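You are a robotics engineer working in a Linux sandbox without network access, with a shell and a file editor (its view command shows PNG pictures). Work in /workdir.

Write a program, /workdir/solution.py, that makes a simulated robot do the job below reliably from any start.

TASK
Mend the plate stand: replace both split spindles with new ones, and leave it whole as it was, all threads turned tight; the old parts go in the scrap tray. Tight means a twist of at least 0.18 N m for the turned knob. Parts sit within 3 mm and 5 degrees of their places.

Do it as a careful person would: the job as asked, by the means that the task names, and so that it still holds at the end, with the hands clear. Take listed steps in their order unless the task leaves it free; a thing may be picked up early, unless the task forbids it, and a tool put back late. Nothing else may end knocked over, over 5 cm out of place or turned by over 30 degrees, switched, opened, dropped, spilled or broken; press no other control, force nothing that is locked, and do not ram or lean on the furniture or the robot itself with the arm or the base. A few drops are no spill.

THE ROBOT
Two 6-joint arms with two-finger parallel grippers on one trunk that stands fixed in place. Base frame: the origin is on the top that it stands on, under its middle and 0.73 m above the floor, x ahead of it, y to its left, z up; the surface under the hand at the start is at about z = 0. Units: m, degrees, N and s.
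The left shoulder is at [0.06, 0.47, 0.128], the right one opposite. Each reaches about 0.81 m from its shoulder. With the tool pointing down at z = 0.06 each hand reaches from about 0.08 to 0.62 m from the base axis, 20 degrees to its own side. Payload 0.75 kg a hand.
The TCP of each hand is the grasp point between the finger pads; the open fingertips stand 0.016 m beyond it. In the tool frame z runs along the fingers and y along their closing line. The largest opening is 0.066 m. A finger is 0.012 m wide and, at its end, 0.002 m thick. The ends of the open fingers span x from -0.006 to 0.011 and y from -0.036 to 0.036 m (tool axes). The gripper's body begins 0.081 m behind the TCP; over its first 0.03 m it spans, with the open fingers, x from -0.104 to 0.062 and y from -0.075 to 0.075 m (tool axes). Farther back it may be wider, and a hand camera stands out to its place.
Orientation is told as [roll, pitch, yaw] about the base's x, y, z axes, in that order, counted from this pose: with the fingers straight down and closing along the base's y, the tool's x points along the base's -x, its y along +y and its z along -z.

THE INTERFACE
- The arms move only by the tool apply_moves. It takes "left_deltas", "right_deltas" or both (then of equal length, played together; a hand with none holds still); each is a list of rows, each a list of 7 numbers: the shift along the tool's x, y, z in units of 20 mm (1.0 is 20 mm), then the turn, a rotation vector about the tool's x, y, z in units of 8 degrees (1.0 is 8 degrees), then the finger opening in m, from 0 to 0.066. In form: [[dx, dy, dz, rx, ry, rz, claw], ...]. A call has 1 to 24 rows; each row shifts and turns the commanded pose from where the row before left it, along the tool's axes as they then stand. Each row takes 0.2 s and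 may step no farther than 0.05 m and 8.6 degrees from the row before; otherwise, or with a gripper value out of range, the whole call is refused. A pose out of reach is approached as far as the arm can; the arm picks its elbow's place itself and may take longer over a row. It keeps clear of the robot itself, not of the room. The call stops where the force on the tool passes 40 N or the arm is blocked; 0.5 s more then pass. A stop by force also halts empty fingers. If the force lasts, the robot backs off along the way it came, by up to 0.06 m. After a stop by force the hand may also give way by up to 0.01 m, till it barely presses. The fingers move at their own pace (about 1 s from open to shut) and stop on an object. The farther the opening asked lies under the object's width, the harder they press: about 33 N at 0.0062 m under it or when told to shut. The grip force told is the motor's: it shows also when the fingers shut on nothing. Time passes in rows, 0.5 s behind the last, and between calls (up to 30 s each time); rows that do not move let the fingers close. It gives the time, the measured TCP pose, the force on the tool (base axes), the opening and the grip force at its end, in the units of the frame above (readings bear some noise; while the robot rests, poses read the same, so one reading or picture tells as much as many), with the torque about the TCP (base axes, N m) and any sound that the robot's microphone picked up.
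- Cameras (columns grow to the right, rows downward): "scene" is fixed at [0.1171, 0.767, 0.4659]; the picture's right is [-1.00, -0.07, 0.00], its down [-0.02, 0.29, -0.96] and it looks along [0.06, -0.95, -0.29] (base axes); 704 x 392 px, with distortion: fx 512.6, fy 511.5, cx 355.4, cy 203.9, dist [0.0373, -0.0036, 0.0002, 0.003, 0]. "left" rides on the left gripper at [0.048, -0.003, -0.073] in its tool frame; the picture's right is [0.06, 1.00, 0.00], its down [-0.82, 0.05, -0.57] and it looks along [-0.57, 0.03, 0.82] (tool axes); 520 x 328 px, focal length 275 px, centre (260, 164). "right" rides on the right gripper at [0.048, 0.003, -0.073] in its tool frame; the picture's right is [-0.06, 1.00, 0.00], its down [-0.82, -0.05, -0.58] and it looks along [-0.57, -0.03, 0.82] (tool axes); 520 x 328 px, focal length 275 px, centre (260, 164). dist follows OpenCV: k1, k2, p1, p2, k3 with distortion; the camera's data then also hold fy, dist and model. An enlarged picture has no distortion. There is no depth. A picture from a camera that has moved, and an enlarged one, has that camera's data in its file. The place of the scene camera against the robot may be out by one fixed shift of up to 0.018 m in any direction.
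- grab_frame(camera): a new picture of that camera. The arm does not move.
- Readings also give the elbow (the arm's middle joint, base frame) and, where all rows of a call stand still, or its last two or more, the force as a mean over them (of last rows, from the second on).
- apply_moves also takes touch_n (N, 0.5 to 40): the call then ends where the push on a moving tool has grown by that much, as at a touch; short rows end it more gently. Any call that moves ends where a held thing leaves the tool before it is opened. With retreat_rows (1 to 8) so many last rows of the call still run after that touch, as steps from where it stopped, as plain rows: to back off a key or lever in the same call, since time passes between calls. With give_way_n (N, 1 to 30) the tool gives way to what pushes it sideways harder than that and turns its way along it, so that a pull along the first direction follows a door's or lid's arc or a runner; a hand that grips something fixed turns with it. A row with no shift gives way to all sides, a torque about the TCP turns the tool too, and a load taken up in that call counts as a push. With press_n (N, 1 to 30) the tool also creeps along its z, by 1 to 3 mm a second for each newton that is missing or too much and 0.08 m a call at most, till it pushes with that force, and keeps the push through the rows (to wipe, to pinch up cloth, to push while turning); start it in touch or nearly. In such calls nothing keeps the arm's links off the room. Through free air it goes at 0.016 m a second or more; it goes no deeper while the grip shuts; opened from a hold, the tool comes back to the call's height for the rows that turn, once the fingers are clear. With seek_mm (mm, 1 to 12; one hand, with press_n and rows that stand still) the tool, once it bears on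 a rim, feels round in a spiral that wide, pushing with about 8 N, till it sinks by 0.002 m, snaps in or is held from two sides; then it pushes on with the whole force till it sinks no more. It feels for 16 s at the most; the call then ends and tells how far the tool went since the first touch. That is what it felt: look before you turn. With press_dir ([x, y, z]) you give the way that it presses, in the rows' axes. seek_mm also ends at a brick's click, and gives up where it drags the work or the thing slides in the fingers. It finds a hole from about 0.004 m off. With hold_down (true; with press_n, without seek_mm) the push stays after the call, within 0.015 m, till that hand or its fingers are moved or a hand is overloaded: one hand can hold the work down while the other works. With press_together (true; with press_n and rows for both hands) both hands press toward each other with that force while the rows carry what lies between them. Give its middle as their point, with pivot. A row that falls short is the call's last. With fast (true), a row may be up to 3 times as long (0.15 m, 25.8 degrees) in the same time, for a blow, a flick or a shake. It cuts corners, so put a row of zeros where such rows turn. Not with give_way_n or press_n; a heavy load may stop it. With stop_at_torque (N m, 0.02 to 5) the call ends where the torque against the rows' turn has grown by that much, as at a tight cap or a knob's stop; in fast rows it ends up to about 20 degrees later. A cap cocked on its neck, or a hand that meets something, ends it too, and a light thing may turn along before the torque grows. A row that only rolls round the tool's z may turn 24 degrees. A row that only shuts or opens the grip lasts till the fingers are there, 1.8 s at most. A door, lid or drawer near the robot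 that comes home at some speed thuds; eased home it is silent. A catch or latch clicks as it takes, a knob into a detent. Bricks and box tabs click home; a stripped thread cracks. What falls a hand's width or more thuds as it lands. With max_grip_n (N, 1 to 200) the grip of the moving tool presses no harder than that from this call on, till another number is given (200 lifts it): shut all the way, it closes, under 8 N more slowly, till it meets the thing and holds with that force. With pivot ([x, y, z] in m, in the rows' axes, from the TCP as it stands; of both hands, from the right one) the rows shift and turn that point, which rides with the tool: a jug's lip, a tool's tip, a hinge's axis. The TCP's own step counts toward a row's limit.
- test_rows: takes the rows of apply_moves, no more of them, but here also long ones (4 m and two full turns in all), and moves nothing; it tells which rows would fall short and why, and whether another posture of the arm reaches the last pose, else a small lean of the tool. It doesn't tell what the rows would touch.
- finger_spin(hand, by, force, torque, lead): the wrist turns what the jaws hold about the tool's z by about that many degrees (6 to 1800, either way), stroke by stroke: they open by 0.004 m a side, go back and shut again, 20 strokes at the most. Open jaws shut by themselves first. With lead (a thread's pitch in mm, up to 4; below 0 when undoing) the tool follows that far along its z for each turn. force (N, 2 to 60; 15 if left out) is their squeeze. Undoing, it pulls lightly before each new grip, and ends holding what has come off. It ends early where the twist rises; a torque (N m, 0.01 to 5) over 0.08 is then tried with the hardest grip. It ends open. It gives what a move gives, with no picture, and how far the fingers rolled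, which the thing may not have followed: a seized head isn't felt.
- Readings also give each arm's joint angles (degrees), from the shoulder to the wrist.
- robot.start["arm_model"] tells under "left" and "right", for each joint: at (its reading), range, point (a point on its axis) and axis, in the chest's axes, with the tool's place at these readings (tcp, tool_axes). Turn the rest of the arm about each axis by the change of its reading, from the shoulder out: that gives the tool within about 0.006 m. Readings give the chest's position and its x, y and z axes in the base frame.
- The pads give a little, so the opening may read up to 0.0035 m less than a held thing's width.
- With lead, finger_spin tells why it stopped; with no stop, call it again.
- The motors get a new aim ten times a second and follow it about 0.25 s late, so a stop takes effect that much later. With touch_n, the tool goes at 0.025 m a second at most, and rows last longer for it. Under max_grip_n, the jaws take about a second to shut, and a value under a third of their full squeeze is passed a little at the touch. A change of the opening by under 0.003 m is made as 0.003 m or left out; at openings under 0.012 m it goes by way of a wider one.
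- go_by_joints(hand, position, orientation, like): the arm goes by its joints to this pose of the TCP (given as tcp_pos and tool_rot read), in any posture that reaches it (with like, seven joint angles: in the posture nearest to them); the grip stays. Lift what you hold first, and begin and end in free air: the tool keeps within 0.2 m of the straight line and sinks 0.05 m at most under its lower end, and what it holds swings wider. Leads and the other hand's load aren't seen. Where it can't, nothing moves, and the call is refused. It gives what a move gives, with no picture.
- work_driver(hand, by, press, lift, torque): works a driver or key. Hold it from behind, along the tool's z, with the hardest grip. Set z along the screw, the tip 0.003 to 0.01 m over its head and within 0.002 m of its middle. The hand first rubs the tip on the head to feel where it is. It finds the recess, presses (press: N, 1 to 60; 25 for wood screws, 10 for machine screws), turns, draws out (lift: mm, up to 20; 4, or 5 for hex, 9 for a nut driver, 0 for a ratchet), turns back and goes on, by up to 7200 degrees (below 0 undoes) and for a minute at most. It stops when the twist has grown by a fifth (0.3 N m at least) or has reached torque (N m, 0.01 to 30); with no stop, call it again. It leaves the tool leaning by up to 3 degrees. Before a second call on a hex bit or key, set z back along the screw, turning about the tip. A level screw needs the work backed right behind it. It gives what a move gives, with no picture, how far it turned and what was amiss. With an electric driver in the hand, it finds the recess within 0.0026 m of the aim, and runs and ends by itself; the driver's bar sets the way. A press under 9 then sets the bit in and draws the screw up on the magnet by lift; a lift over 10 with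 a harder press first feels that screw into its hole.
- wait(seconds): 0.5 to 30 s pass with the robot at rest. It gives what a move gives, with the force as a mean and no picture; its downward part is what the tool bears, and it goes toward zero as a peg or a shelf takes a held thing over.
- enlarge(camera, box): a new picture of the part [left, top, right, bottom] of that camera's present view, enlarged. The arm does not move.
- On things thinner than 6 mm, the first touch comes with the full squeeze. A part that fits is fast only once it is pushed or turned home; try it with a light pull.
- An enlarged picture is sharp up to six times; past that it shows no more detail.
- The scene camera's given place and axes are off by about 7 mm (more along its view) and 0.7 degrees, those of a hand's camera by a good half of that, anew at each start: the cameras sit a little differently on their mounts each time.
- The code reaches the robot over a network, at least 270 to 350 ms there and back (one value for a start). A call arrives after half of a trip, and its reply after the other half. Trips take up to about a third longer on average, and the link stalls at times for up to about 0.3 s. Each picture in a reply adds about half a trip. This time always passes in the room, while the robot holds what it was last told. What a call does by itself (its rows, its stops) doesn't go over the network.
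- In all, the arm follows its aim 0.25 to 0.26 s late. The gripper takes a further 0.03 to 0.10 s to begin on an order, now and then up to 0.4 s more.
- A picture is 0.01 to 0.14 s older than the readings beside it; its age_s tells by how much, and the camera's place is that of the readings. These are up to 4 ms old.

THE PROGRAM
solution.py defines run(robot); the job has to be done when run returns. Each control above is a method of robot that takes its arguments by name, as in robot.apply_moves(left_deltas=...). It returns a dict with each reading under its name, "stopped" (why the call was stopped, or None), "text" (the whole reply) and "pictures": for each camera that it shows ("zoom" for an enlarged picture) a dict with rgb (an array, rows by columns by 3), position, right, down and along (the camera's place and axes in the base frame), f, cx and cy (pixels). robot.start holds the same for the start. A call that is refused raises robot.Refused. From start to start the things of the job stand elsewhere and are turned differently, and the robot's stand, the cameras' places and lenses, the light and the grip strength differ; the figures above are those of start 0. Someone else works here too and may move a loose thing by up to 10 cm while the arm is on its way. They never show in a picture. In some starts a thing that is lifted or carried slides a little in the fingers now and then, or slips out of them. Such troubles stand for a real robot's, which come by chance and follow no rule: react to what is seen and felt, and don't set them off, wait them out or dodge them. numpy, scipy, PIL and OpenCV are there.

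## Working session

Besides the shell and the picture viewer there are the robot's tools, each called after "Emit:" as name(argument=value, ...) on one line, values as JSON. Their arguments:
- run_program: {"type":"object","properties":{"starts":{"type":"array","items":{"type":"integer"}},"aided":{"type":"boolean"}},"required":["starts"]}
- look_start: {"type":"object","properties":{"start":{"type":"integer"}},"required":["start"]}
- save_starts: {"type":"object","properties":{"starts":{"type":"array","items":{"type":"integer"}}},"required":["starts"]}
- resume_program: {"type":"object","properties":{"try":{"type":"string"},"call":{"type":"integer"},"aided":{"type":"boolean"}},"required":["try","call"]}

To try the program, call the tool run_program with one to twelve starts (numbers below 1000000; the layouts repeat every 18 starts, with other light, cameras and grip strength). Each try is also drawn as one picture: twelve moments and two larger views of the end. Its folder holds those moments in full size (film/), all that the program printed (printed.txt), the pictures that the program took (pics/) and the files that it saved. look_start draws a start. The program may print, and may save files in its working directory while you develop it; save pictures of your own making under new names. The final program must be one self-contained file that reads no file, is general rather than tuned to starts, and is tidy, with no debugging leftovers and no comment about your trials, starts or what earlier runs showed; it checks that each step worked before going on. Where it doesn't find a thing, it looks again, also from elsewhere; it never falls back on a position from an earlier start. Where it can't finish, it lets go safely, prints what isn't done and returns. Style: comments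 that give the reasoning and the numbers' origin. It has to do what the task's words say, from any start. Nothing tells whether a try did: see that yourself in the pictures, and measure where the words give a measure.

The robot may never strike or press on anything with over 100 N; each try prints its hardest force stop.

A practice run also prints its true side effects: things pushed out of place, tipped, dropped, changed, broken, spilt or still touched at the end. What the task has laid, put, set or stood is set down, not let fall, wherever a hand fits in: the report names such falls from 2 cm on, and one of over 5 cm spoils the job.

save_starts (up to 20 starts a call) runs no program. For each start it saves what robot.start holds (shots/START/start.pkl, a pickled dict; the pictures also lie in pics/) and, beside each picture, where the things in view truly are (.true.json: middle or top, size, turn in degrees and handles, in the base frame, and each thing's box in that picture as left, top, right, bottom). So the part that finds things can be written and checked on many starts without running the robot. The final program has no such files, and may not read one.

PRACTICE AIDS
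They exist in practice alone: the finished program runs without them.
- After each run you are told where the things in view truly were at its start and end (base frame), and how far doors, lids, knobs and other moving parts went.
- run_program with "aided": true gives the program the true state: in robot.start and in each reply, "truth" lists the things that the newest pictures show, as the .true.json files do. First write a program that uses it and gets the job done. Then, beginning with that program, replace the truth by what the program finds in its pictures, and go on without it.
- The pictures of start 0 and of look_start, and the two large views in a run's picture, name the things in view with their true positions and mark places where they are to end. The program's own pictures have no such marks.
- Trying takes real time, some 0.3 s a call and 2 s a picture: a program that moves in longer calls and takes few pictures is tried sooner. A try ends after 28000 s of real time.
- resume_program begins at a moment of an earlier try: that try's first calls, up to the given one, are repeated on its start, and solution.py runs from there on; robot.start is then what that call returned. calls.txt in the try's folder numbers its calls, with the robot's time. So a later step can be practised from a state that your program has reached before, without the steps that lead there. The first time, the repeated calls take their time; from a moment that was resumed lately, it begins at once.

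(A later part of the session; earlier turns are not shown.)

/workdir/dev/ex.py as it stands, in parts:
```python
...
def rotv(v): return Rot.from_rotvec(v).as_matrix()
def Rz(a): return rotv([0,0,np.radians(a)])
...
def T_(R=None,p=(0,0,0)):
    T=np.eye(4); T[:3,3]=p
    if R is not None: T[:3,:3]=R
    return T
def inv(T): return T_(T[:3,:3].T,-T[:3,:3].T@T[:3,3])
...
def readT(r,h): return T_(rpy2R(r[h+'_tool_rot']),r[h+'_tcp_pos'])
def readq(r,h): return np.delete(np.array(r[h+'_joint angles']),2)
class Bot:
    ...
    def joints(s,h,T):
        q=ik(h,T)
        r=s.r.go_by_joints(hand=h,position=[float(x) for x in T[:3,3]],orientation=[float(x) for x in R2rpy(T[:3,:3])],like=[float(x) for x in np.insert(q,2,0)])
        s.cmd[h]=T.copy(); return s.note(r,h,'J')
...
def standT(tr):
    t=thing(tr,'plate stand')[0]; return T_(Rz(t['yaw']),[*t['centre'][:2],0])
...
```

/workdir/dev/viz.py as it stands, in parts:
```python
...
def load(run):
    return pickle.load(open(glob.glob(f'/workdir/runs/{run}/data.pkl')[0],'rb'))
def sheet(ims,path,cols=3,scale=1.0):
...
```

View /tmp/a.png

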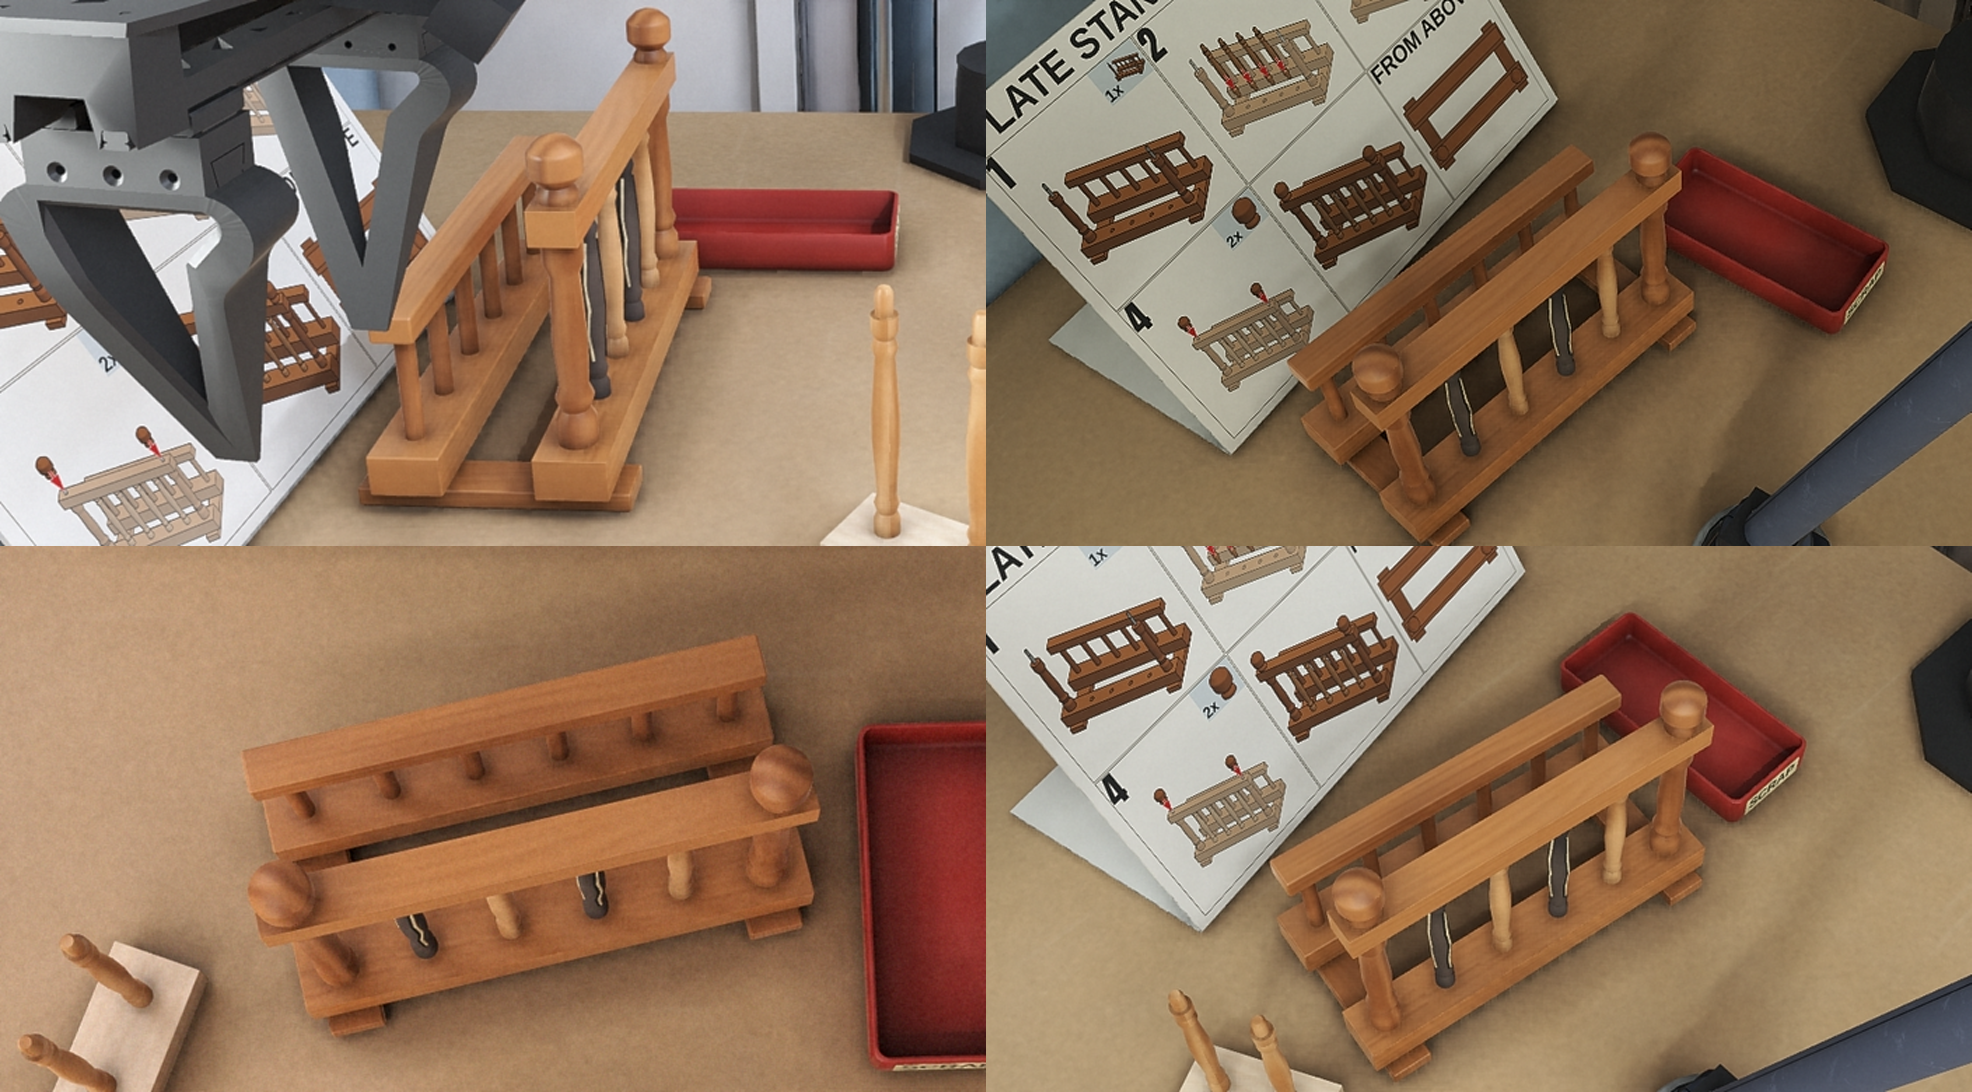

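View /tmp/b.png

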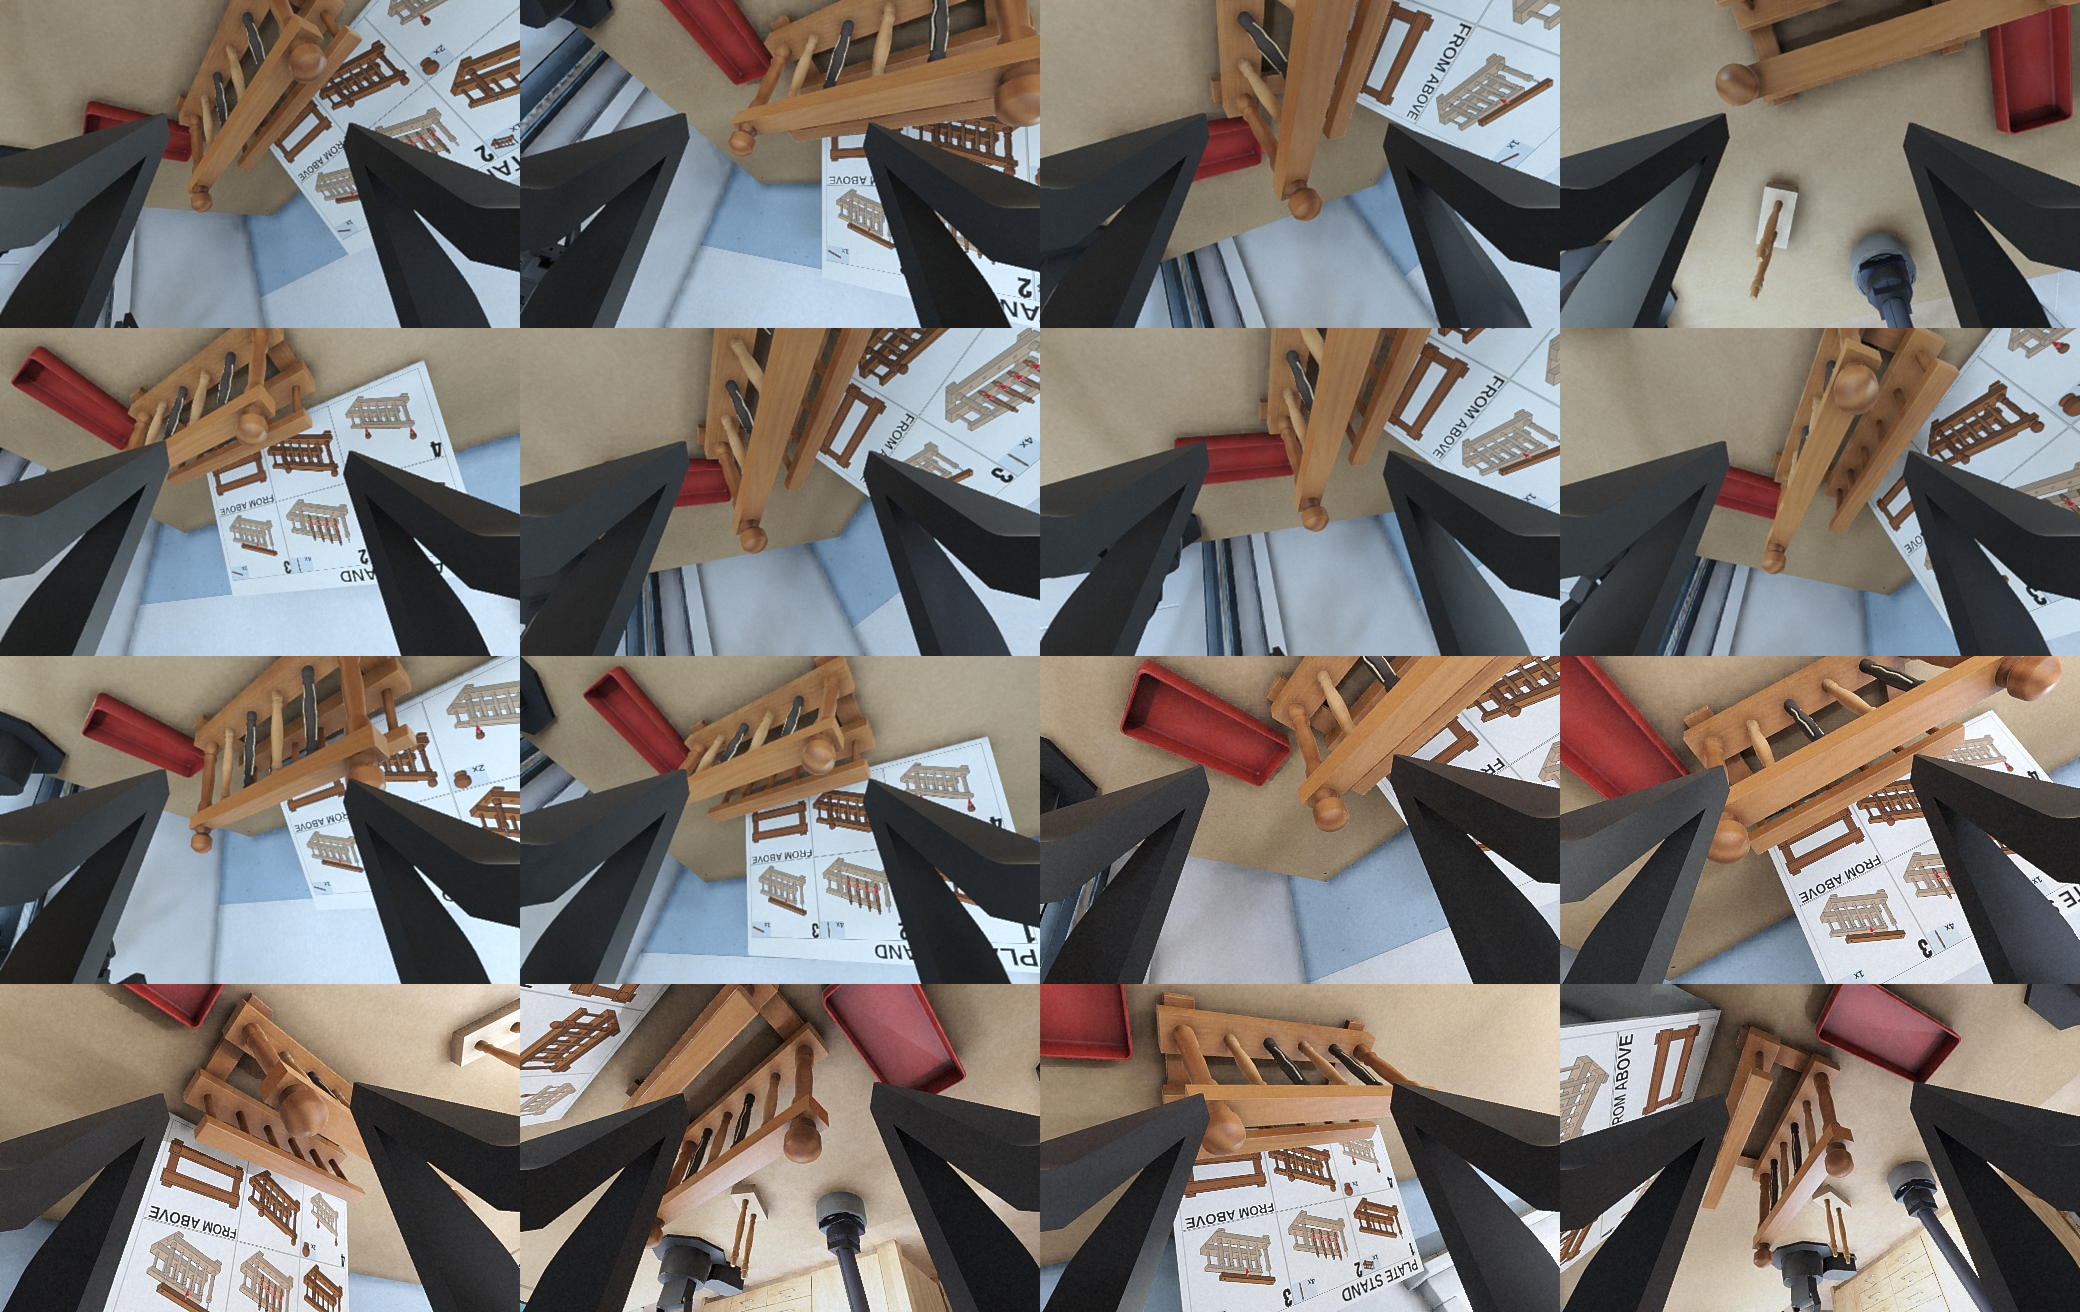

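```bash
cd /workdir/dev; cat > vis.py <<'E'
import numpy as np, cv2
from ex import *
from scipy.ndimage import map_coordinates
class Body:
    def __init__(s,name,boxes=(),lathes=(),T=None):
        s.name=name; s.boxes=np.array(boxes,float).reshape(-1,2,3)/1000; s.T=np.eye(4) if T is None else T
        s.lathes=[(np.array([x,y])/1000,np.array(p,float)/1000) for x,y,p in lathes]
    def at(s,T):
        b=Body(s.name); b.boxes,b.lathes,b.T=s.boxes,s.lathes,T; return b
    def outline(s,eye,step):
        """points, tangents, outward normals, ids in body frame; step in rad"""
        c=(inv(s.T)@[*eye,1])[:3]; P,D,N,I=[],[],[],[]
        for k,b in enumerate(s.boxes):
            for a in range(3):
                u,v=(a+1)%3,(a+2)%3
                for i in(0,1):
                    for j in(0,1):
                        fu=(c[u]-b[i,u])*(2*i-1)>0; fv=(c[v]-b[j,v])*(2*j-1)>0
                        if not(fu or fv): continue
                        p=b.mean(0); p[u],p[v]=b[i,u],b[j,v]; L=b[1,a]-b[0,a]
                        n=max(1,int(L/np.linalg.norm(p-c)/step))
                        X=np.tile(p,(n,1)); X[:,a]=b[0,a]+L*(np.arange(n)+.5)/n
                        nn=np.zeros(3); nn[u],nn[v]=2*i-1,2*j-1
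                        P.append(X); D.append(np.tile(np.eye(3)[a],(n,1))); N.append(np.tile(nn,(n,1)))
                        I.append(np.tile([k,k*6+i*3+u,k*6+j*3+v,fu and fv],(n,1)))
        for k,(o,pr) in enumerate(s.lathes):
            e=c[:2]-o; rho=np.hypot(*e)+1e-9; ph=np.arctan2(e[1],e[0]); h=step*np.linalg.norm([rho,c[2]-pr[:,1].mean()])
            seg=np.diff(pr,axis=0); ln=np.hypot(*seg.T); nr,nz=seg[:,1]/ln,-seg[:,0]/ln
            for i in range(len(seg)):
                if abs(nr[i])>1e-3:
                    q=(nr[i]*pr[i,0]+nz[i]*(pr[i,1]-c[2]))/(nr[i]*rho)
                    if abs(q)<1:
                        n=max(1,int(ln[i]/h)); rz=pr[i]+seg[i]*((np.arange(n)+.5)/n)[:,None]
                        for a in(ph+np.arccos(q),ph-np.arccos(q)):
                            u=np.array([np.cos(a),np.sin(a)])
                            P.append(np.column_stack([o+rz[:,:1]*u,rz[:,1]])); D.append(np.tile([*(u*seg[i,0]/ln[i]),seg[i,1]/ln[i]],(n,1)))
                            N.append(np.tile([*(u*nr[i]),nz[i]],(n,1))); I.append(np.tile([100+k,i,-1,0],(n,1)))
                if i and pr[i,0]>0 and seg[i-1,0]*seg[i,1]-seg[i-1,1]*seg[i,0]>0:
                    n=max(8,int(6.28*pr[i,0]/h)); a=ph+6.283*(np.arange(n)+.5)/n
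                    f=[nr[j]*(rho*np.cos(a-ph)-pr[i,0])+nz[j]*(c[2]-pr[i,1])>0 for j in(i-1,i)]
                    a=a[f[0]!=f[1]]; u=np.column_stack([np.cos(a),np.sin(a)]); n=len(a)
                    P.append(np.column_stack([o+pr[i,0]*u,np.full(n,pr[i,1])])); D.append(np.column_stack([-u[:,1],u[:,0],np.zeros(n)]))
                    N.append(np.column_stack([u*(nr[i-1]+nr[i]),np.full(n,nz[i-1]+nz[i])])); I.append(np.tile([100+k,i,-2,0],(n,1)))
        R=s.T[:3,:3]
        return np.vstack(P)@R.T+s.T[:3,3],np.vstack(D)@R.T,np.vstack(N)@R.T,np.vstack(I).astype(int)
    def hides(s,eye,P,grow=-0.0003):
        Ti=inv(s.T); c=Ti[:3,:3]@eye+Ti[:3,3]; d=P@Ti[:3,:3].T+Ti[:3,3]-c; d[abs(d)<1e-9]=1e-9
        hid=np.zeros(len(P),bool)
        for b in s.boxes:
            t0,t1=(b[0]-grow-c)/d,(b[1]+grow-c)/d
            a,z=np.minimum(t0,t1).max(1),np.maximum(t0,t1).min(1)
            hid|=(a<z)&(a<1)&(z>0)
        for o,pr in s.lathes:
            e=c[:2]-o; zs=np.linspace(pr[0,1]+2e-4,pr[-1,1]-2e-4,16)
            t=np.clip(np.column_stack([-(d[:,:2]@e)/(d[:,:2]**2).sum(1),(zs-c[2])/d[:,2:]]),0,1)
            r=np.interp(c[2]+t*d[:,2:],pr[:,1],pr[:,0],-1,-1)
            hid|=(np.hypot(e[0]+t*d[:,:1],e[1]+t*d[:,1:2])<r+grow).any(1)
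        return hid
class View:
    def __init__(s,p):
        s.rgb=p['rgb']; s.f=p['f']; s.c=np.array([p['cx'],p['cy']]); s.h,s.w=s.rgb.shape[:2]
        if 'dist' in p:
            K=lambda fy:np.array([[s.f,0,s.c[0]],[0,fy,s.c[1]],[0,0,1]])
            s.rgb=cv2.undistort(s.rgb,K(p['fy']),np.array(p['dist']),None,K(s.f))
        s.T=T_(Rot.from_matrix(np.column_stack([p['right'],p['down'],p['along']])).as_matrix(),p['position']); s.T0=s.T.copy()
        g=np.log(cv2.GaussianBlur(s.rgb.astype(np.float32),(0,0),0.7)+12)
        s.ch=np.dstack([g.mean(2),3*(g[...,0]-g[...,1]),2*(g[...,1]-g[...,2])])
        s.mask=np.zeros((s.h,s.w),bool)
    def px(s,P):
        X=(np.asarray(P)-s.T[:3,3])@s.T[:3,:3]; return X[...,:2]/np.maximum(X[...,2:],1e-3)*s.f+s.c-0.5
    def edges(s,bodies,others=(),step=5):
        eye=s.T[:3,3]; o=[b.outline(eye,step/s.f) for b in bodies]
        P,D,N,I=[np.vstack(x) for x in zip(*o)]; B=np.concatenate([np.full(len(x[0]),k) for k,x in enumerate(o)])
        u=s.px(P); k=(u>2).all(1)&(u<[s.w-3,s.h-3]).all(1)
        P,D,N,I,B,u=P[k],D[k],N[k],I[k],B[k],u[k]
        k=~s.mask[u[:,1].astype(int),u[:,0].astype(int)]
        for b in list(bodies)+list(others): k&=~b.hides(eye,P)
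        P,D,N,I,B,u=P[k],D[k],N[k],I[k],B[k],u[k]
        t=s.px(P+1e-4*D)-u; n=np.column_stack([t[:,1],-t[:,0]]); n/=np.linalg.norm(n,axis=1)[:,None]+1e-12
        n*=np.where(((s.px(P+1e-4*N)-u)*n).sum(1)<0,-1,1)[:,None]
        return dict(P=P,u=u,n=n,I=I,B=B)
    def profile(s,u,n,L):
        k=np.arange(-L-1,L+2,dtype=np.float32); t=np.column_stack([-n[:,1],n[:,0]]); v=0
        for a in(-1.5,0,1.5):
            m=((u+a*t)[:,None]+k[:,None]*n[:,None]).astype(np.float32)
            v=v+cv2.remap(s.ch,m[...,0],m[...,1],cv2.INTER_LINEAR,borderMode=cv2.BORDER_REPLICATE)/3
        return (v[:,2:]-v[:,:-2])/2
    def jac(s,P,n):
        """d(normal px)/d(world shift of P)"""
        R=s.T[:3,:3]; X=(P-s.T[:3,3])@R
        return (np.column_stack([n,-(n*X[:,:2]).sum(1)/X[:,2]])*(s.f/X[:,2:]))@R.T
def peaks(g):
    m=np.linalg.norm(g,axis=2); a,b,c=m[:,:-2],m[:,1:-1],m[:,2:]
    pk=(b>=a)&(b>c); off=np.arange(b.shape[1])-(b.shape[1]-1)/2+np.clip(0.5*(a-c)/np.minimum(a-2*b+c,-1e-9),-.5,.5)
    return off,np.where(pk,b,0)
def draw(v,e,sc=2,col=(0,255,0),im=None):
    if im is None: im=cv2.resize(v.rgb,None,fx=sc,fy=sc,interpolation=cv2.INTER_CUBIC)
    for u in e['u']: cv2.circle(im,tuple(np.round(((u+.5)*sc-.5)*4).astype(int).tolist()),3,col,-1,cv2.LINE_AA,2)
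    return im
def twist(x,o): 
    R=rotv(x[3:]); return T_(R,x[:3]+o-R@o)
def fitcam(v,bodies,others=(),sched=((12,5),(8,3),(5,2),(4,1.2),(3,.8),(3,.8)),prior=(0.01,0.05)):
    for L,sig in sched:
        e=v.edges(bodies,others)
        if len(e['u'])<20: return None
        off,st=peaks(v.profile(e['u'],e['n'],L)); st=st**2/(st**2+0.025**2)
        o=e['P'].mean(0); J=v.jac(e['P'],e['n']); J=np.hstack([J,np.cross(e['P']-o,J)]); x=np.zeros(6)
        for it in range(6):
            r=off-(J@x)[:,None]; w=st*np.exp(-.5*(r/sig)**2); W=w.sum(1); t=(w*off).sum(1)/(W+1e-9); W=W/(W+0.15)
            H=(J.T*W)@J/sig**2+np.diag([prior[0]**-2]*3+[prior[1]**-2]*3)
            x=np.linalg.solve(H,(J.T*W)@t/sig**2)
        v.T=inv(twist(x,o))@v.T
    e.update(res=t-J@x,W=W,J=J)
    return e
def coarse(v,bodies,others=(),span=40,rolls=(-4,-2,0,2,4)):
    gx=cv2.Sobel(v.ch,-1,1,0)/8; gy=cv2.Sobel(v.ch,-1,0,1)/8
    maps=[]
    for k in range(8):
        a=k*np.pi/8; m=np.linalg.norm(gx*np.cos(a)+gy*np.sin(a),axis=2); tot=np.sqrt((gx**2+gy**2).sum(2))
        m=(m/(tot+1e-6))**6*tot**2/(tot**2+.04**2); m=cv2.GaussianBlur(cv2.dilate(m.astype(np.float32),np.ones((3,3))),(0,0),1.5); m-=cv2.blur(m,(21,21)); m[v.mask]=0
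        maps.append(np.pad(m,span))
    maps=np.array(maps); T=v.T.copy(); best=(-1e9,None); d=np.arange(0,2*span+1,2)
    for ro in rolls:
        v.T=T@T_(Rz(ro)); e=v.edges(bodies,others)
        if len(e['u'])<20: continue
        k=np.round(np.arctan2(e['n'][:,1],e['n'][:,0])/(np.pi/8)).astype(int)%8; u=np.round(e['u']).astype(int)
        sc=sum(maps[a,y:y+2*span+1:2,x:x+2*span+1:2] for a,(x,y) in zip(k,u))/len(k)
        j,i=np.unravel_index(sc.argmax(),sc.shape)
        if sc.max()>best[0]:
            m=e['u'].mean(0)-v.c; a=np.array([*m,v.f]); b=a+[d[i]-span,d[j]-span,0]
            best=(sc.max(),v.T@T_(Rot.align_vectors([a/np.linalg.norm(a)],[b/np.linalg.norm(b)])[0].as_matrix()))
    v.T=best[1] if best[1] is not None else T
    return best[0]
def fingermask(v):
    m=np.zeros((v.h,v.w),np.uint8)
    for p in([(0,135),(165,95),(190,125),(125,328),(0,328)],[(520,135),(345,85),(330,130),(395,328),(520,328)]): cv2.fillPoly(m,[np.array(p)],1)
    dark=(v.rgb.max(2)<110)&(v.rgb[...,0].astype(int)-v.rgb[...,2]<12)
    v.mask=cv2.dilate(cv2.morphologyEx((dark&(m>0)).astype(np.uint8),cv2.MORPH_OPEN,np.ones((3,3))),np.ones((9,9)))>0
E
cat > models.py <<'E'
from vis import *
POST=[(0,36),(10.5,36),(10.5,48),(7.5,52),(10,60),(10,100),(8,136),(10,144),(10.5,156),(0,156)]
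KNOB=[(0,0),(11,0),(11,4),(8,9),(14.5,14),(14.5,27),(10,32),(0,34)]
SPIN=[(0,0),(4,0),(4,14),(6.5,14),(6.5,22),(5,26),(6.5,60),(5,122),(6.5,126),(6.5,134),(4,134),(4,146),(2,148),(0,148)]
BOX=[[(-140,-65,12),(140,-25,36)],[(-140,25,12),(140,65,36)],[(-128,-75,0),(-102,75,12)],[(102,-75,0),(128,75,12)],[(-135,35,110),(135,55,124)]]
def mk(S,BOX=BOX,dx=(-117.5,-70.5,-23.5,23.5,70.5,117.5)):
    st=Body('stand',BOX,[(x,-45,POST) for x in(-118,118)]+[(x,45,[(0,36),(5.5,36),(5.5,110),(0,110)]) for x in dx],S)
    rail=Body('rail',[[(-135,-13,0),(135,13,20)]],T=S@T_(p=[0,-.045,.156]))
    kn=[Body('knob',lathes=[(0,0,KNOB)],T=S@T_(p=[x,-.045,.176])) for x in(-.118,.118)]
    sp=[Body('spindle',lathes=[(0,0,SPIN)],T=S@T_(p=[x,-.045,.022])) for x in(-.0705,-.0235,.0235,.0705)]
    return st,rail,kn,sp
E
cat > t1.py <<'E'
from models import *; from viz import *
ims=[]
for s in(0,2,6,13):
    d=load(f'005_start{s}'); S=standT(d['start']['truth']); st,rail,kn,sp=mk(S)
    v=View(d['pics'][1]); print(coarse(v,[st,rail]+kn,sp)); e=fitcam(v,[st,rail]+kn,sp)
    ims.append(draw(v,v.edges([st,rail]+kn+sp,step=4),2)[:,200:1200])
sheet(ims,'/tmp/a.png',2)
E
python3 t1.py
```

```text
0.19028087
0.17750601
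0.1395173
0.21134385
```

View /tmp/a.png

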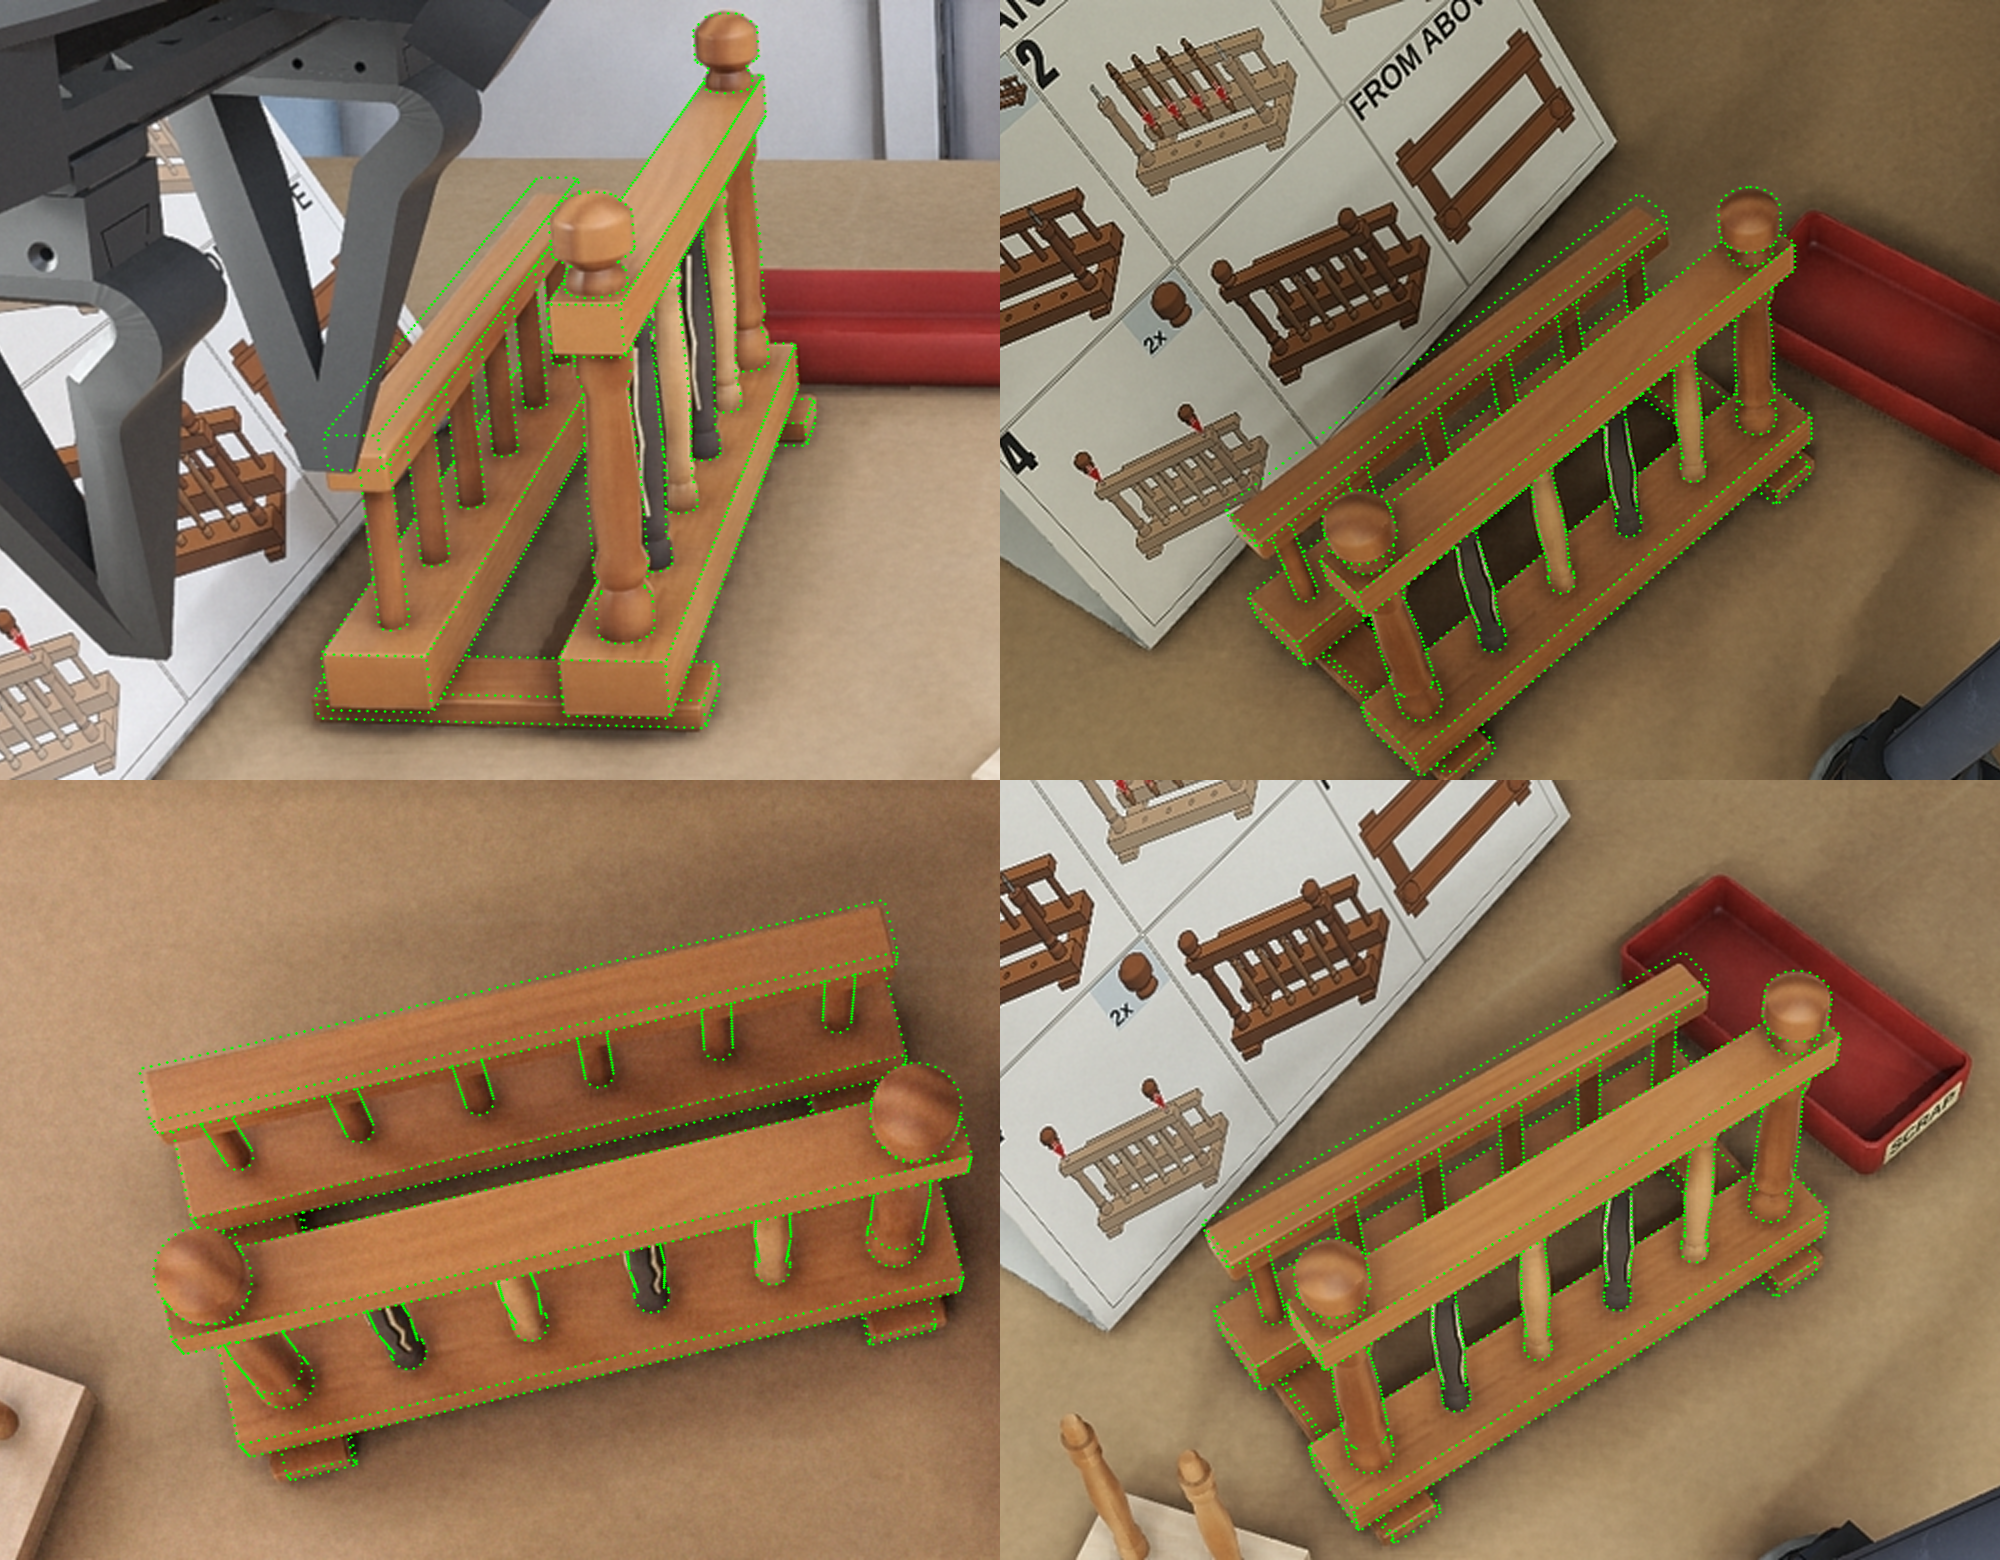

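```bash
cd /workdir/dev; cat > t2.py <<'E'
from models import *; from viz import *
import time
B=np.array(BOX,float); B[4]=[(-135,34,104),(135,56,116)]; B[2,:,0]=[-126,-100]; B[3,:,0]=[100,126]
V=[]
for s in(0,2,6,13):
    d=load(f'005_start{s}'); S=standT(d['start']['truth']); st,rail,kn,sp=mk(S,B)
    for p in d['pics'][1:]:
        v=View(p)
        if p['cam']!='scene': fingermask(v)
        t=time.time(); c=coarse(v,[st,rail]+kn,sp); t1=time.time(); e=fitcam(v,[st,rail]+kn,sp)
        if e is None: continue
        q=(e['W']>.5).mean()
        V.append((s,p,S,v,q,len(e['W'])))
print(t1-t,time.time()-t1,[(round(x[4],2),x[5]) for x in V])
for it in range(4):
    H=np.eye(30)*1e2; g=np.zeros(30)
    for s,p,S,v,q,n in V:
        if q<.6 or n<150: continue
        st,rail,kn,sp=mk(S,B); e=fitcam(v,[st,rail]+kn,sp,sched=((4,1.5),(4,1.2)))
        A=np.zeros((len(e['W']),30)); Jb=e['J'][:,:3]@S[:3,:3]
        for i in np.where((e['B']==0)&(e['I'][:,0]<100))[0]:
            for f in e['I'][i,1:3]: A[i,f]=Jb[i,f%3]
        W=e['W']; J=e['J']; A-=J@np.linalg.solve((J.T*W)@J,(J.T*W)@A)
        H+=(A.T*W)@A; g+=(A.T*W)@e['res']
    fix=[0,3,6,9,14,20]; H[fix,fix]+=1e14
    B+=np.linalg.solve(H,g).reshape(5,2,3)*1000
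print(B.reshape(5,6).round(1))
pickle.dump(V,open('/tmp/V.pkl','wb'))
E
python3 t2.py
```

```text
0.13687419891357422 0.05612897872924805 [(np.float64(0.85), 1136), (np.float64(0.9), 495), (np.float64(0.92), 482), (np.float64(0.89), 421), (np.float64(0.89), 256), (np.float64(0.86), 443), (np.float64(0.9), 460), (np.float64(0.91), 416), (np.float64(0.89), 692), (np.float64(0.92), 528), (np.float64(0.89), 534), (np.float64(0.89), 351), (np.float64(0.87), 554), (np.float64(0.89), 622), (np.float64(0.91), 525), (np.float64(0.9), 557), (np.float64(0.91), 516), (np.float64(0.9), 456), (np.float64(0.9), 615), (np.float64(0.93), 552), (np.float64(0.91), 386), (np.float64(0.93), 928), (np.float64(0.9), 547), (np.float64(0.93), 559), (np.float64(0.94), 468), (np.float64(0.95), 530), (np.float64(0.95), 558), (np.float64(0.92), 539), (np.float64(0.93), 441), (np.float64(0.93), 496), (np.float64(0.91), 591), (np.float64(0.95), 542), (np.float64(0.85), 590), (np.float64(0.84), 277), (np.float64(0.81), 752), (np.float64(0.89), 455), (np.float64(0.83), 406), (np.float64(0.89), 407), (np.float64(0.83), 608), (np.float64(0.86), 663), (np.float64(0.79), 401), (np.float64(0.79), 460), (np.float64(0.87), 1214), (np.float64(0.92), 596), (np.float64(0.89), 714), (np.float64(0.88), 335), (np.float64(0.84), 631), (np.float64(0.9), 627), (np.float64(0.84), 754), (np.float64(0.78), 733), (np.float64(0.85), 617), (np.float64(0.87), 578), (np.float64(0.87), 599), (np.float64(0.91), 435), (np.float64(0.87), 472), (np.float64(0.9), 695), (np.float64(0.92), 465), (np.float64(0.89), 577), (np.float64(0.78), 517), (np.float64(0.83), 543), (np.float64(0.9), 564), (np.float64(0.83), 432), (np.float64(0.87), 986), (np.float64(0.78), 556), (np.float64(0.87), 506), (np.float64(0.83), 580), (np.float64(0.89),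 515), (np.float64(0.9), 472), (np.float64(0.89), 511), (np.float64(0.84), 631), (np.float64(0.83), 534), (np.float64(0.89), 349), (np.float64(0.84), 383), (np.float64(0.81), 527), (np.float64(0.84), 499), (np.float64(0.85), 499), (np.float64(0.9), 541), (np.float64(0.89), 584), (np.float64(0.91), 385), (np.float64(0.89), 377), (np.float64(0.89), 388), (np.float64(0.93), 407), (np.float64(0.91), 273)]
[[-140.   -65.2   11.4  140.   -24.5   35. ]
 [-140.    25.    11.2  140.    65.5   34. ]
 [-125.2  -74.2    0.  -102.4   74.5   10.9]
 [ 102.8  -74.2    0.   126.4   74.7   11. ]
 [-134.5   33.4  100.2  134.4   57.1  114.2]]
```

```bash
cd /workdir/dev; cat > t3.py <<'E'
from models import *; from viz import *
V=pickle.load(open('/tmp/V.pkl','rb'))
for s,p,S,v,q,n in V:
    if s not in(0,6): continue
    h=p['cam']
    if h=='scene':
        print(s,h,(v.T[:3,3]-v.T0[:3,3])*1000,np.degrees(Rot.from_matrix(v.T[:3,:3]@v.T0[:3,:3].T).as_rotvec())); continue
    Tt=readT(p['state'],h); X=inv(Tt)@v.T0; Tr=v.T@inv(X)
    w=np.degrees(Rot.from_matrix(Tr[:3,:3]@Tt[:3,:3].T).as_rotvec()); dp=(Tr[:3,3]-Tt[:3,3])*1000
    q=readq(p['state'],h)
    print(s,h,'q',q.round(0),'dp',dp.round(1),'w',w.round(1),'| tool dp',(Tt[:3,:3].T@dp).round(1),'w',(Tt[:3,:3].T@w).round(1))
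E
python3 t3.py
```

```text
0 scene [-2.1264 -2.0005  5.9406] [ 1.1034 -0.9302  0.2785]
0 left q [ 71.   1.  72. -12.  91.   9.] dp [-2.  -4.   2.1] w [ 0.8 -4.  -4.2] | tool dp [-3.1 -3.4 -1.7] w [-2.4 -2.   4.9]
0 left q [71.  8. 71. -0. 72. 42.] dp [-6.6 -7.3  1.6] w [ 0.9 -5.  -3.5] | tool dp [ 2.1 -9.7  0.9] w [-1.4 -2.4  5.4]
0 left q [ 75.  24.  57. -22.  82.  -7.] dp [-4.3 -5.4  5. ] w [ 1.6 -3.9 -4.4] | tool dp [-6.1 -2.8 -5.2] w [-2.9 -1.   5.3]
0 left q [  68.   30.   29.  -12.  110. -134.] dp [ 1.1 -9.1  3.6] w [ 0.6 -3.3 -3.6] | tool dp [ 4.3  8.5 -2.6] w [0.5 3.  3.9]
0 left q [63. -9. 83. -5. 86. 29.] dp [-3.1 -3.9  1.5] w [ 1.1 -4.2 -4. ] | tool dp [-0.1 -5.1 -1.2] w [-1.7 -2.5  5.1]
0 left q [ 72.  16.  60. -16.  89.  -6.] dp [-2.6 -4.4  3.4] w [ 1.1 -3.9 -4.3] | tool dp [-4.5 -2.7 -3.4] w [-2.9 -1.3  5. ]
0 left q [ 68.  12.  66.  -6.  80. -15.] dp [-2.  -5.1  2.1] w [ 0.9 -4.5 -4.1] | tool dp [-5.3 -2.3 -0.8] w [-3.  -0.5  5.3]
0 left q [ 55.  17.  52.   7. 103. -12.] dp [-0.7 -2.9 -0.5] w [ 0.3 -3.7 -3.7] | tool dp [-2.3 -1.6  1.1] w [-2.9 -0.6  4.3]
0 left q [ 76. -11. 100. -14.  64.  36.] dp [-4.6 -5.4  2.5] w [ 0.7 -4.6 -4.7] | tool dp [-1.5 -7.2 -1.5] w [-0.7 -2.4  6. ]
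0 left q [59.  3. 65.  6. 96. 32.] dp [-3.2 -3.9 -0.2] w [ 0.4 -4.2 -3.5] | tool dp [ 1.1 -4.8  1.1] w [-1.7 -2.6  4.6]
0 right q [ 77.   9.  71. -20. 101. 120.] dp [ 4.4 -3.2  3.5] w [ 0.7 -0.2 -3.3] | tool dp [-6.1  1.4 -1.5] w [ 0.4 -0.1  3.3]
0 right q [62. -1. 85. -2. 76. 78.] dp [ 4.2 -2.2  2. ] w [-0.   1.2 -3. ] | tool dp [-4.8 -0.3 -1.7] w [0.7 0.1 3.2]
0 right q [36. -6. 90. 14. 90. -7.] dp [ 2.  -1.2  1.7] w [-1.1  1.2 -2.8] | tool dp [-0.9 -1.8 -2.1] w [0.3 0.9 3.1]
0 right q [  33.   12.   64.   10.  102. -109.] dp [-1.7 -0.2  0.8] w [-0.9  0.3 -3. ] | tool dp [-1.4  1.1 -0.7] w [-0.5  0.6  3.1]
0 right q [ 50. -16. 101.  15.  71.  28.] dp [ 3.4 -1.1  0.6] w [-0.5  1.7 -2.5] | tool dp [-3.  -1.8 -0.8] w [0.6 0.6 3. ]
0 right q [ 21.  19.  48.  13. 120. -96.] dp [-1.8  0.1  0.8] w [-1.3  0.5 -3.2] | tool dp [-1.2  1.5 -0.4] w [-0.4  0.6  3.4]
0 right q [ 13. -16.  92.  21. 100. -31.] dp [ 3.3 -0.4  0.5] w [-1.   2.  -2.6] | tool dp [-2.  -2.6 -0.7] w [-0.1  1.4  3.2]
0 right q [34.  2. 73. 26. 99.  6.] dp [ 2.9 -0.4  0.3] w [-1.5  1.7 -2.6] | tool dp [-2.3 -1.6 -0.9] w [0.6 0.9 3.3]
0 right q [ 74.   0.  78. -16.  95.  12.] dp [ 4.1 -1.2  2.4] w [ 0.6  0.1 -3.1] | tool dp [-1.3 -4.5 -1.1] w [0.2 0.3 3.2]
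0 right q [ 67. -16.  90.  -7.  84. -25.] dp [ 2.4 -1.1  2.5] w [ 0.3  0.9 -3.2] | tool dp [ 0.5 -3.  -2. ] w [0.1 0.6 3.2]
6 scene [-15.4439   7.5312  -1.7896] [ 0.0515  0.3034 -0.0707]
6 left q [76. -2. 79. -7. 87. 84.] dp [  3.3 -11.1  -4.8] w [-0.8  0.   1.2] | tool dp [-0.7 -9.7  7.8] w [ 0.6 -0.2 -1.3]
6 left q [ 41.  10.  67.   6. 107. -80.] dp [-10.9  -6.3  -8.2] w [-0.6 -0.6  1.2] | tool dp [-10.3  -5.1   9.6] w [-1.  -0.3 -1.1]
6 left q [ 76. -30. 114. -17.  79.  81.] dp [  3.1 -10.2  -4.8] w [-1.2 -0.1  1. ] | tool dp [-0.4 -9.   7.5] w [ 0.9 -0.3 -1.3]
6 left q [ 57.   6.  75.  -0.  86. -68.] dp [-8.2 -8.3 -7.9] w [-0.9 -0.1  1.1] | tool dp [-10.8  -3.8   8.2] w [-0.7 -0.4 -1.1]
6 left q [ 41.  13.  60.  14. 117. -26.] dp [ -7.9 -11.2  -8.5] w [-0.5 -0.7  1.4] | tool dp [-8.7 -8.2 10.7] w [-0.4 -1.1 -1.2]
6 left q [ 54. -10.  98.   1.  81. -41.] dp [ -7.5 -10.4  -7.3] w [-1.1 -0.4  1.2] | tool dp [-9.8 -7.5  8.1] w [-0.7 -0.9 -1.3]
6 left q [ 58.   8.  75.   1.  88. -34.] dp [-8.8 -1.9 -8.3] w [-1.9 -0.3  1.3] | tool dp [-1.1 -9.3  7.8] w [-0.6 -1.8 -1.4]
6 left q [ 53.   7.  62.   0. 108. -68.] dp [-10.   -6.8  -9.1] w [-0.9 -0.4  1.1] | tool dp [-10.8  -5.3   9.1] w [-0.8 -0.5 -1.1]
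6 left q [ 48. -28. 106.  13.  80.  41.] dp [  3.6 -12.6  -4.3] w [-1.  -0.3  1.3] | tool dp [-4.2 -9.1  9.4] w [ 0.8 -0.9 -1.2]
6 right q [  37.    9.   72.   18.   94. -131.] dp [ 5.8 -6.2 -1.2] w [-1.9  0.2 -0.4] | tool dp [ 6.8  5.1 -1.4] w [-1.9  0.2  0.7]
6 right q [ 72. -31. 113. -15.  79.  18.] dp [ 2.  -6.6 -1.6] w [-1.4 -0.2 -1.1] | tool dp [ 4.6 -5.4  0.5] w [1.3 1.1 0.4]
6 right q [ 47.  10.  72.  21.  93. -20.] dp [-0.6 -6.9  0.4] w [-2.1  0.5 -0.4] | tool dp [ 6.4 -1.5 -2.3] w [0.5 2.  1. ]
6 right q [ 46.  -6.  96.  12.  75. -67.] dp [ 2.3 -9.6 -1. ] w [-2.1  0.5 -0.4] | tool dp [ 9.7  1.3 -2.1] w [-1.1  1.8  0.4]
6 right q [76. -4. 79. -8. 98. 48.] dp [ 0.8 -4.8 -0.3] w [-1.5 -0.6 -1. ] | tool dp [ 1.5 -4.6  0. ] w [1.7 0.2 0.7]
6 right q [  31.    0.   91.   23.   83. -139.] dp [ 4.4 -6.1 -2.8] w [-1.7  0.6 -0.3] | tool dp [ 5.7  5.6 -0.4] w [-1.7 -0.1  0.7]
6 right q [  52.    0.   89.   15.   74. -113.] dp [ 6.4 -4.1 -1.4] w [-1.5  0.5 -0.4] | tool dp [ 7.4  2.1 -0.4] w [-1.5  0.2  0.6]
6 right q [ 40.  14.  69.  24.  96. -93.] dp [ 2.7 -7.8 -2.9] w [-1.7  0.3 -0.4] | tool dp [ 7.9  3.8 -0.5] w [-1.1  1.   0.9]
6 right q [  57.   35.   34.   10.  106. -101.] dp [ 5.9 -7.6 -1. ] w [-1.7 -0.3 -1. ] | tool dp [ 8.   5.4 -0.7] w [-1.4  1.   1.1]
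6 right q [ 63.   8.  71. -13. 102. -90.] dp [ 5.9 -7.5  4.1] w [-1.7 -0.9 -1.1] | tool dp [ 9.5  3.6 -2.1] w [-1.2  1.6  0.9]
```

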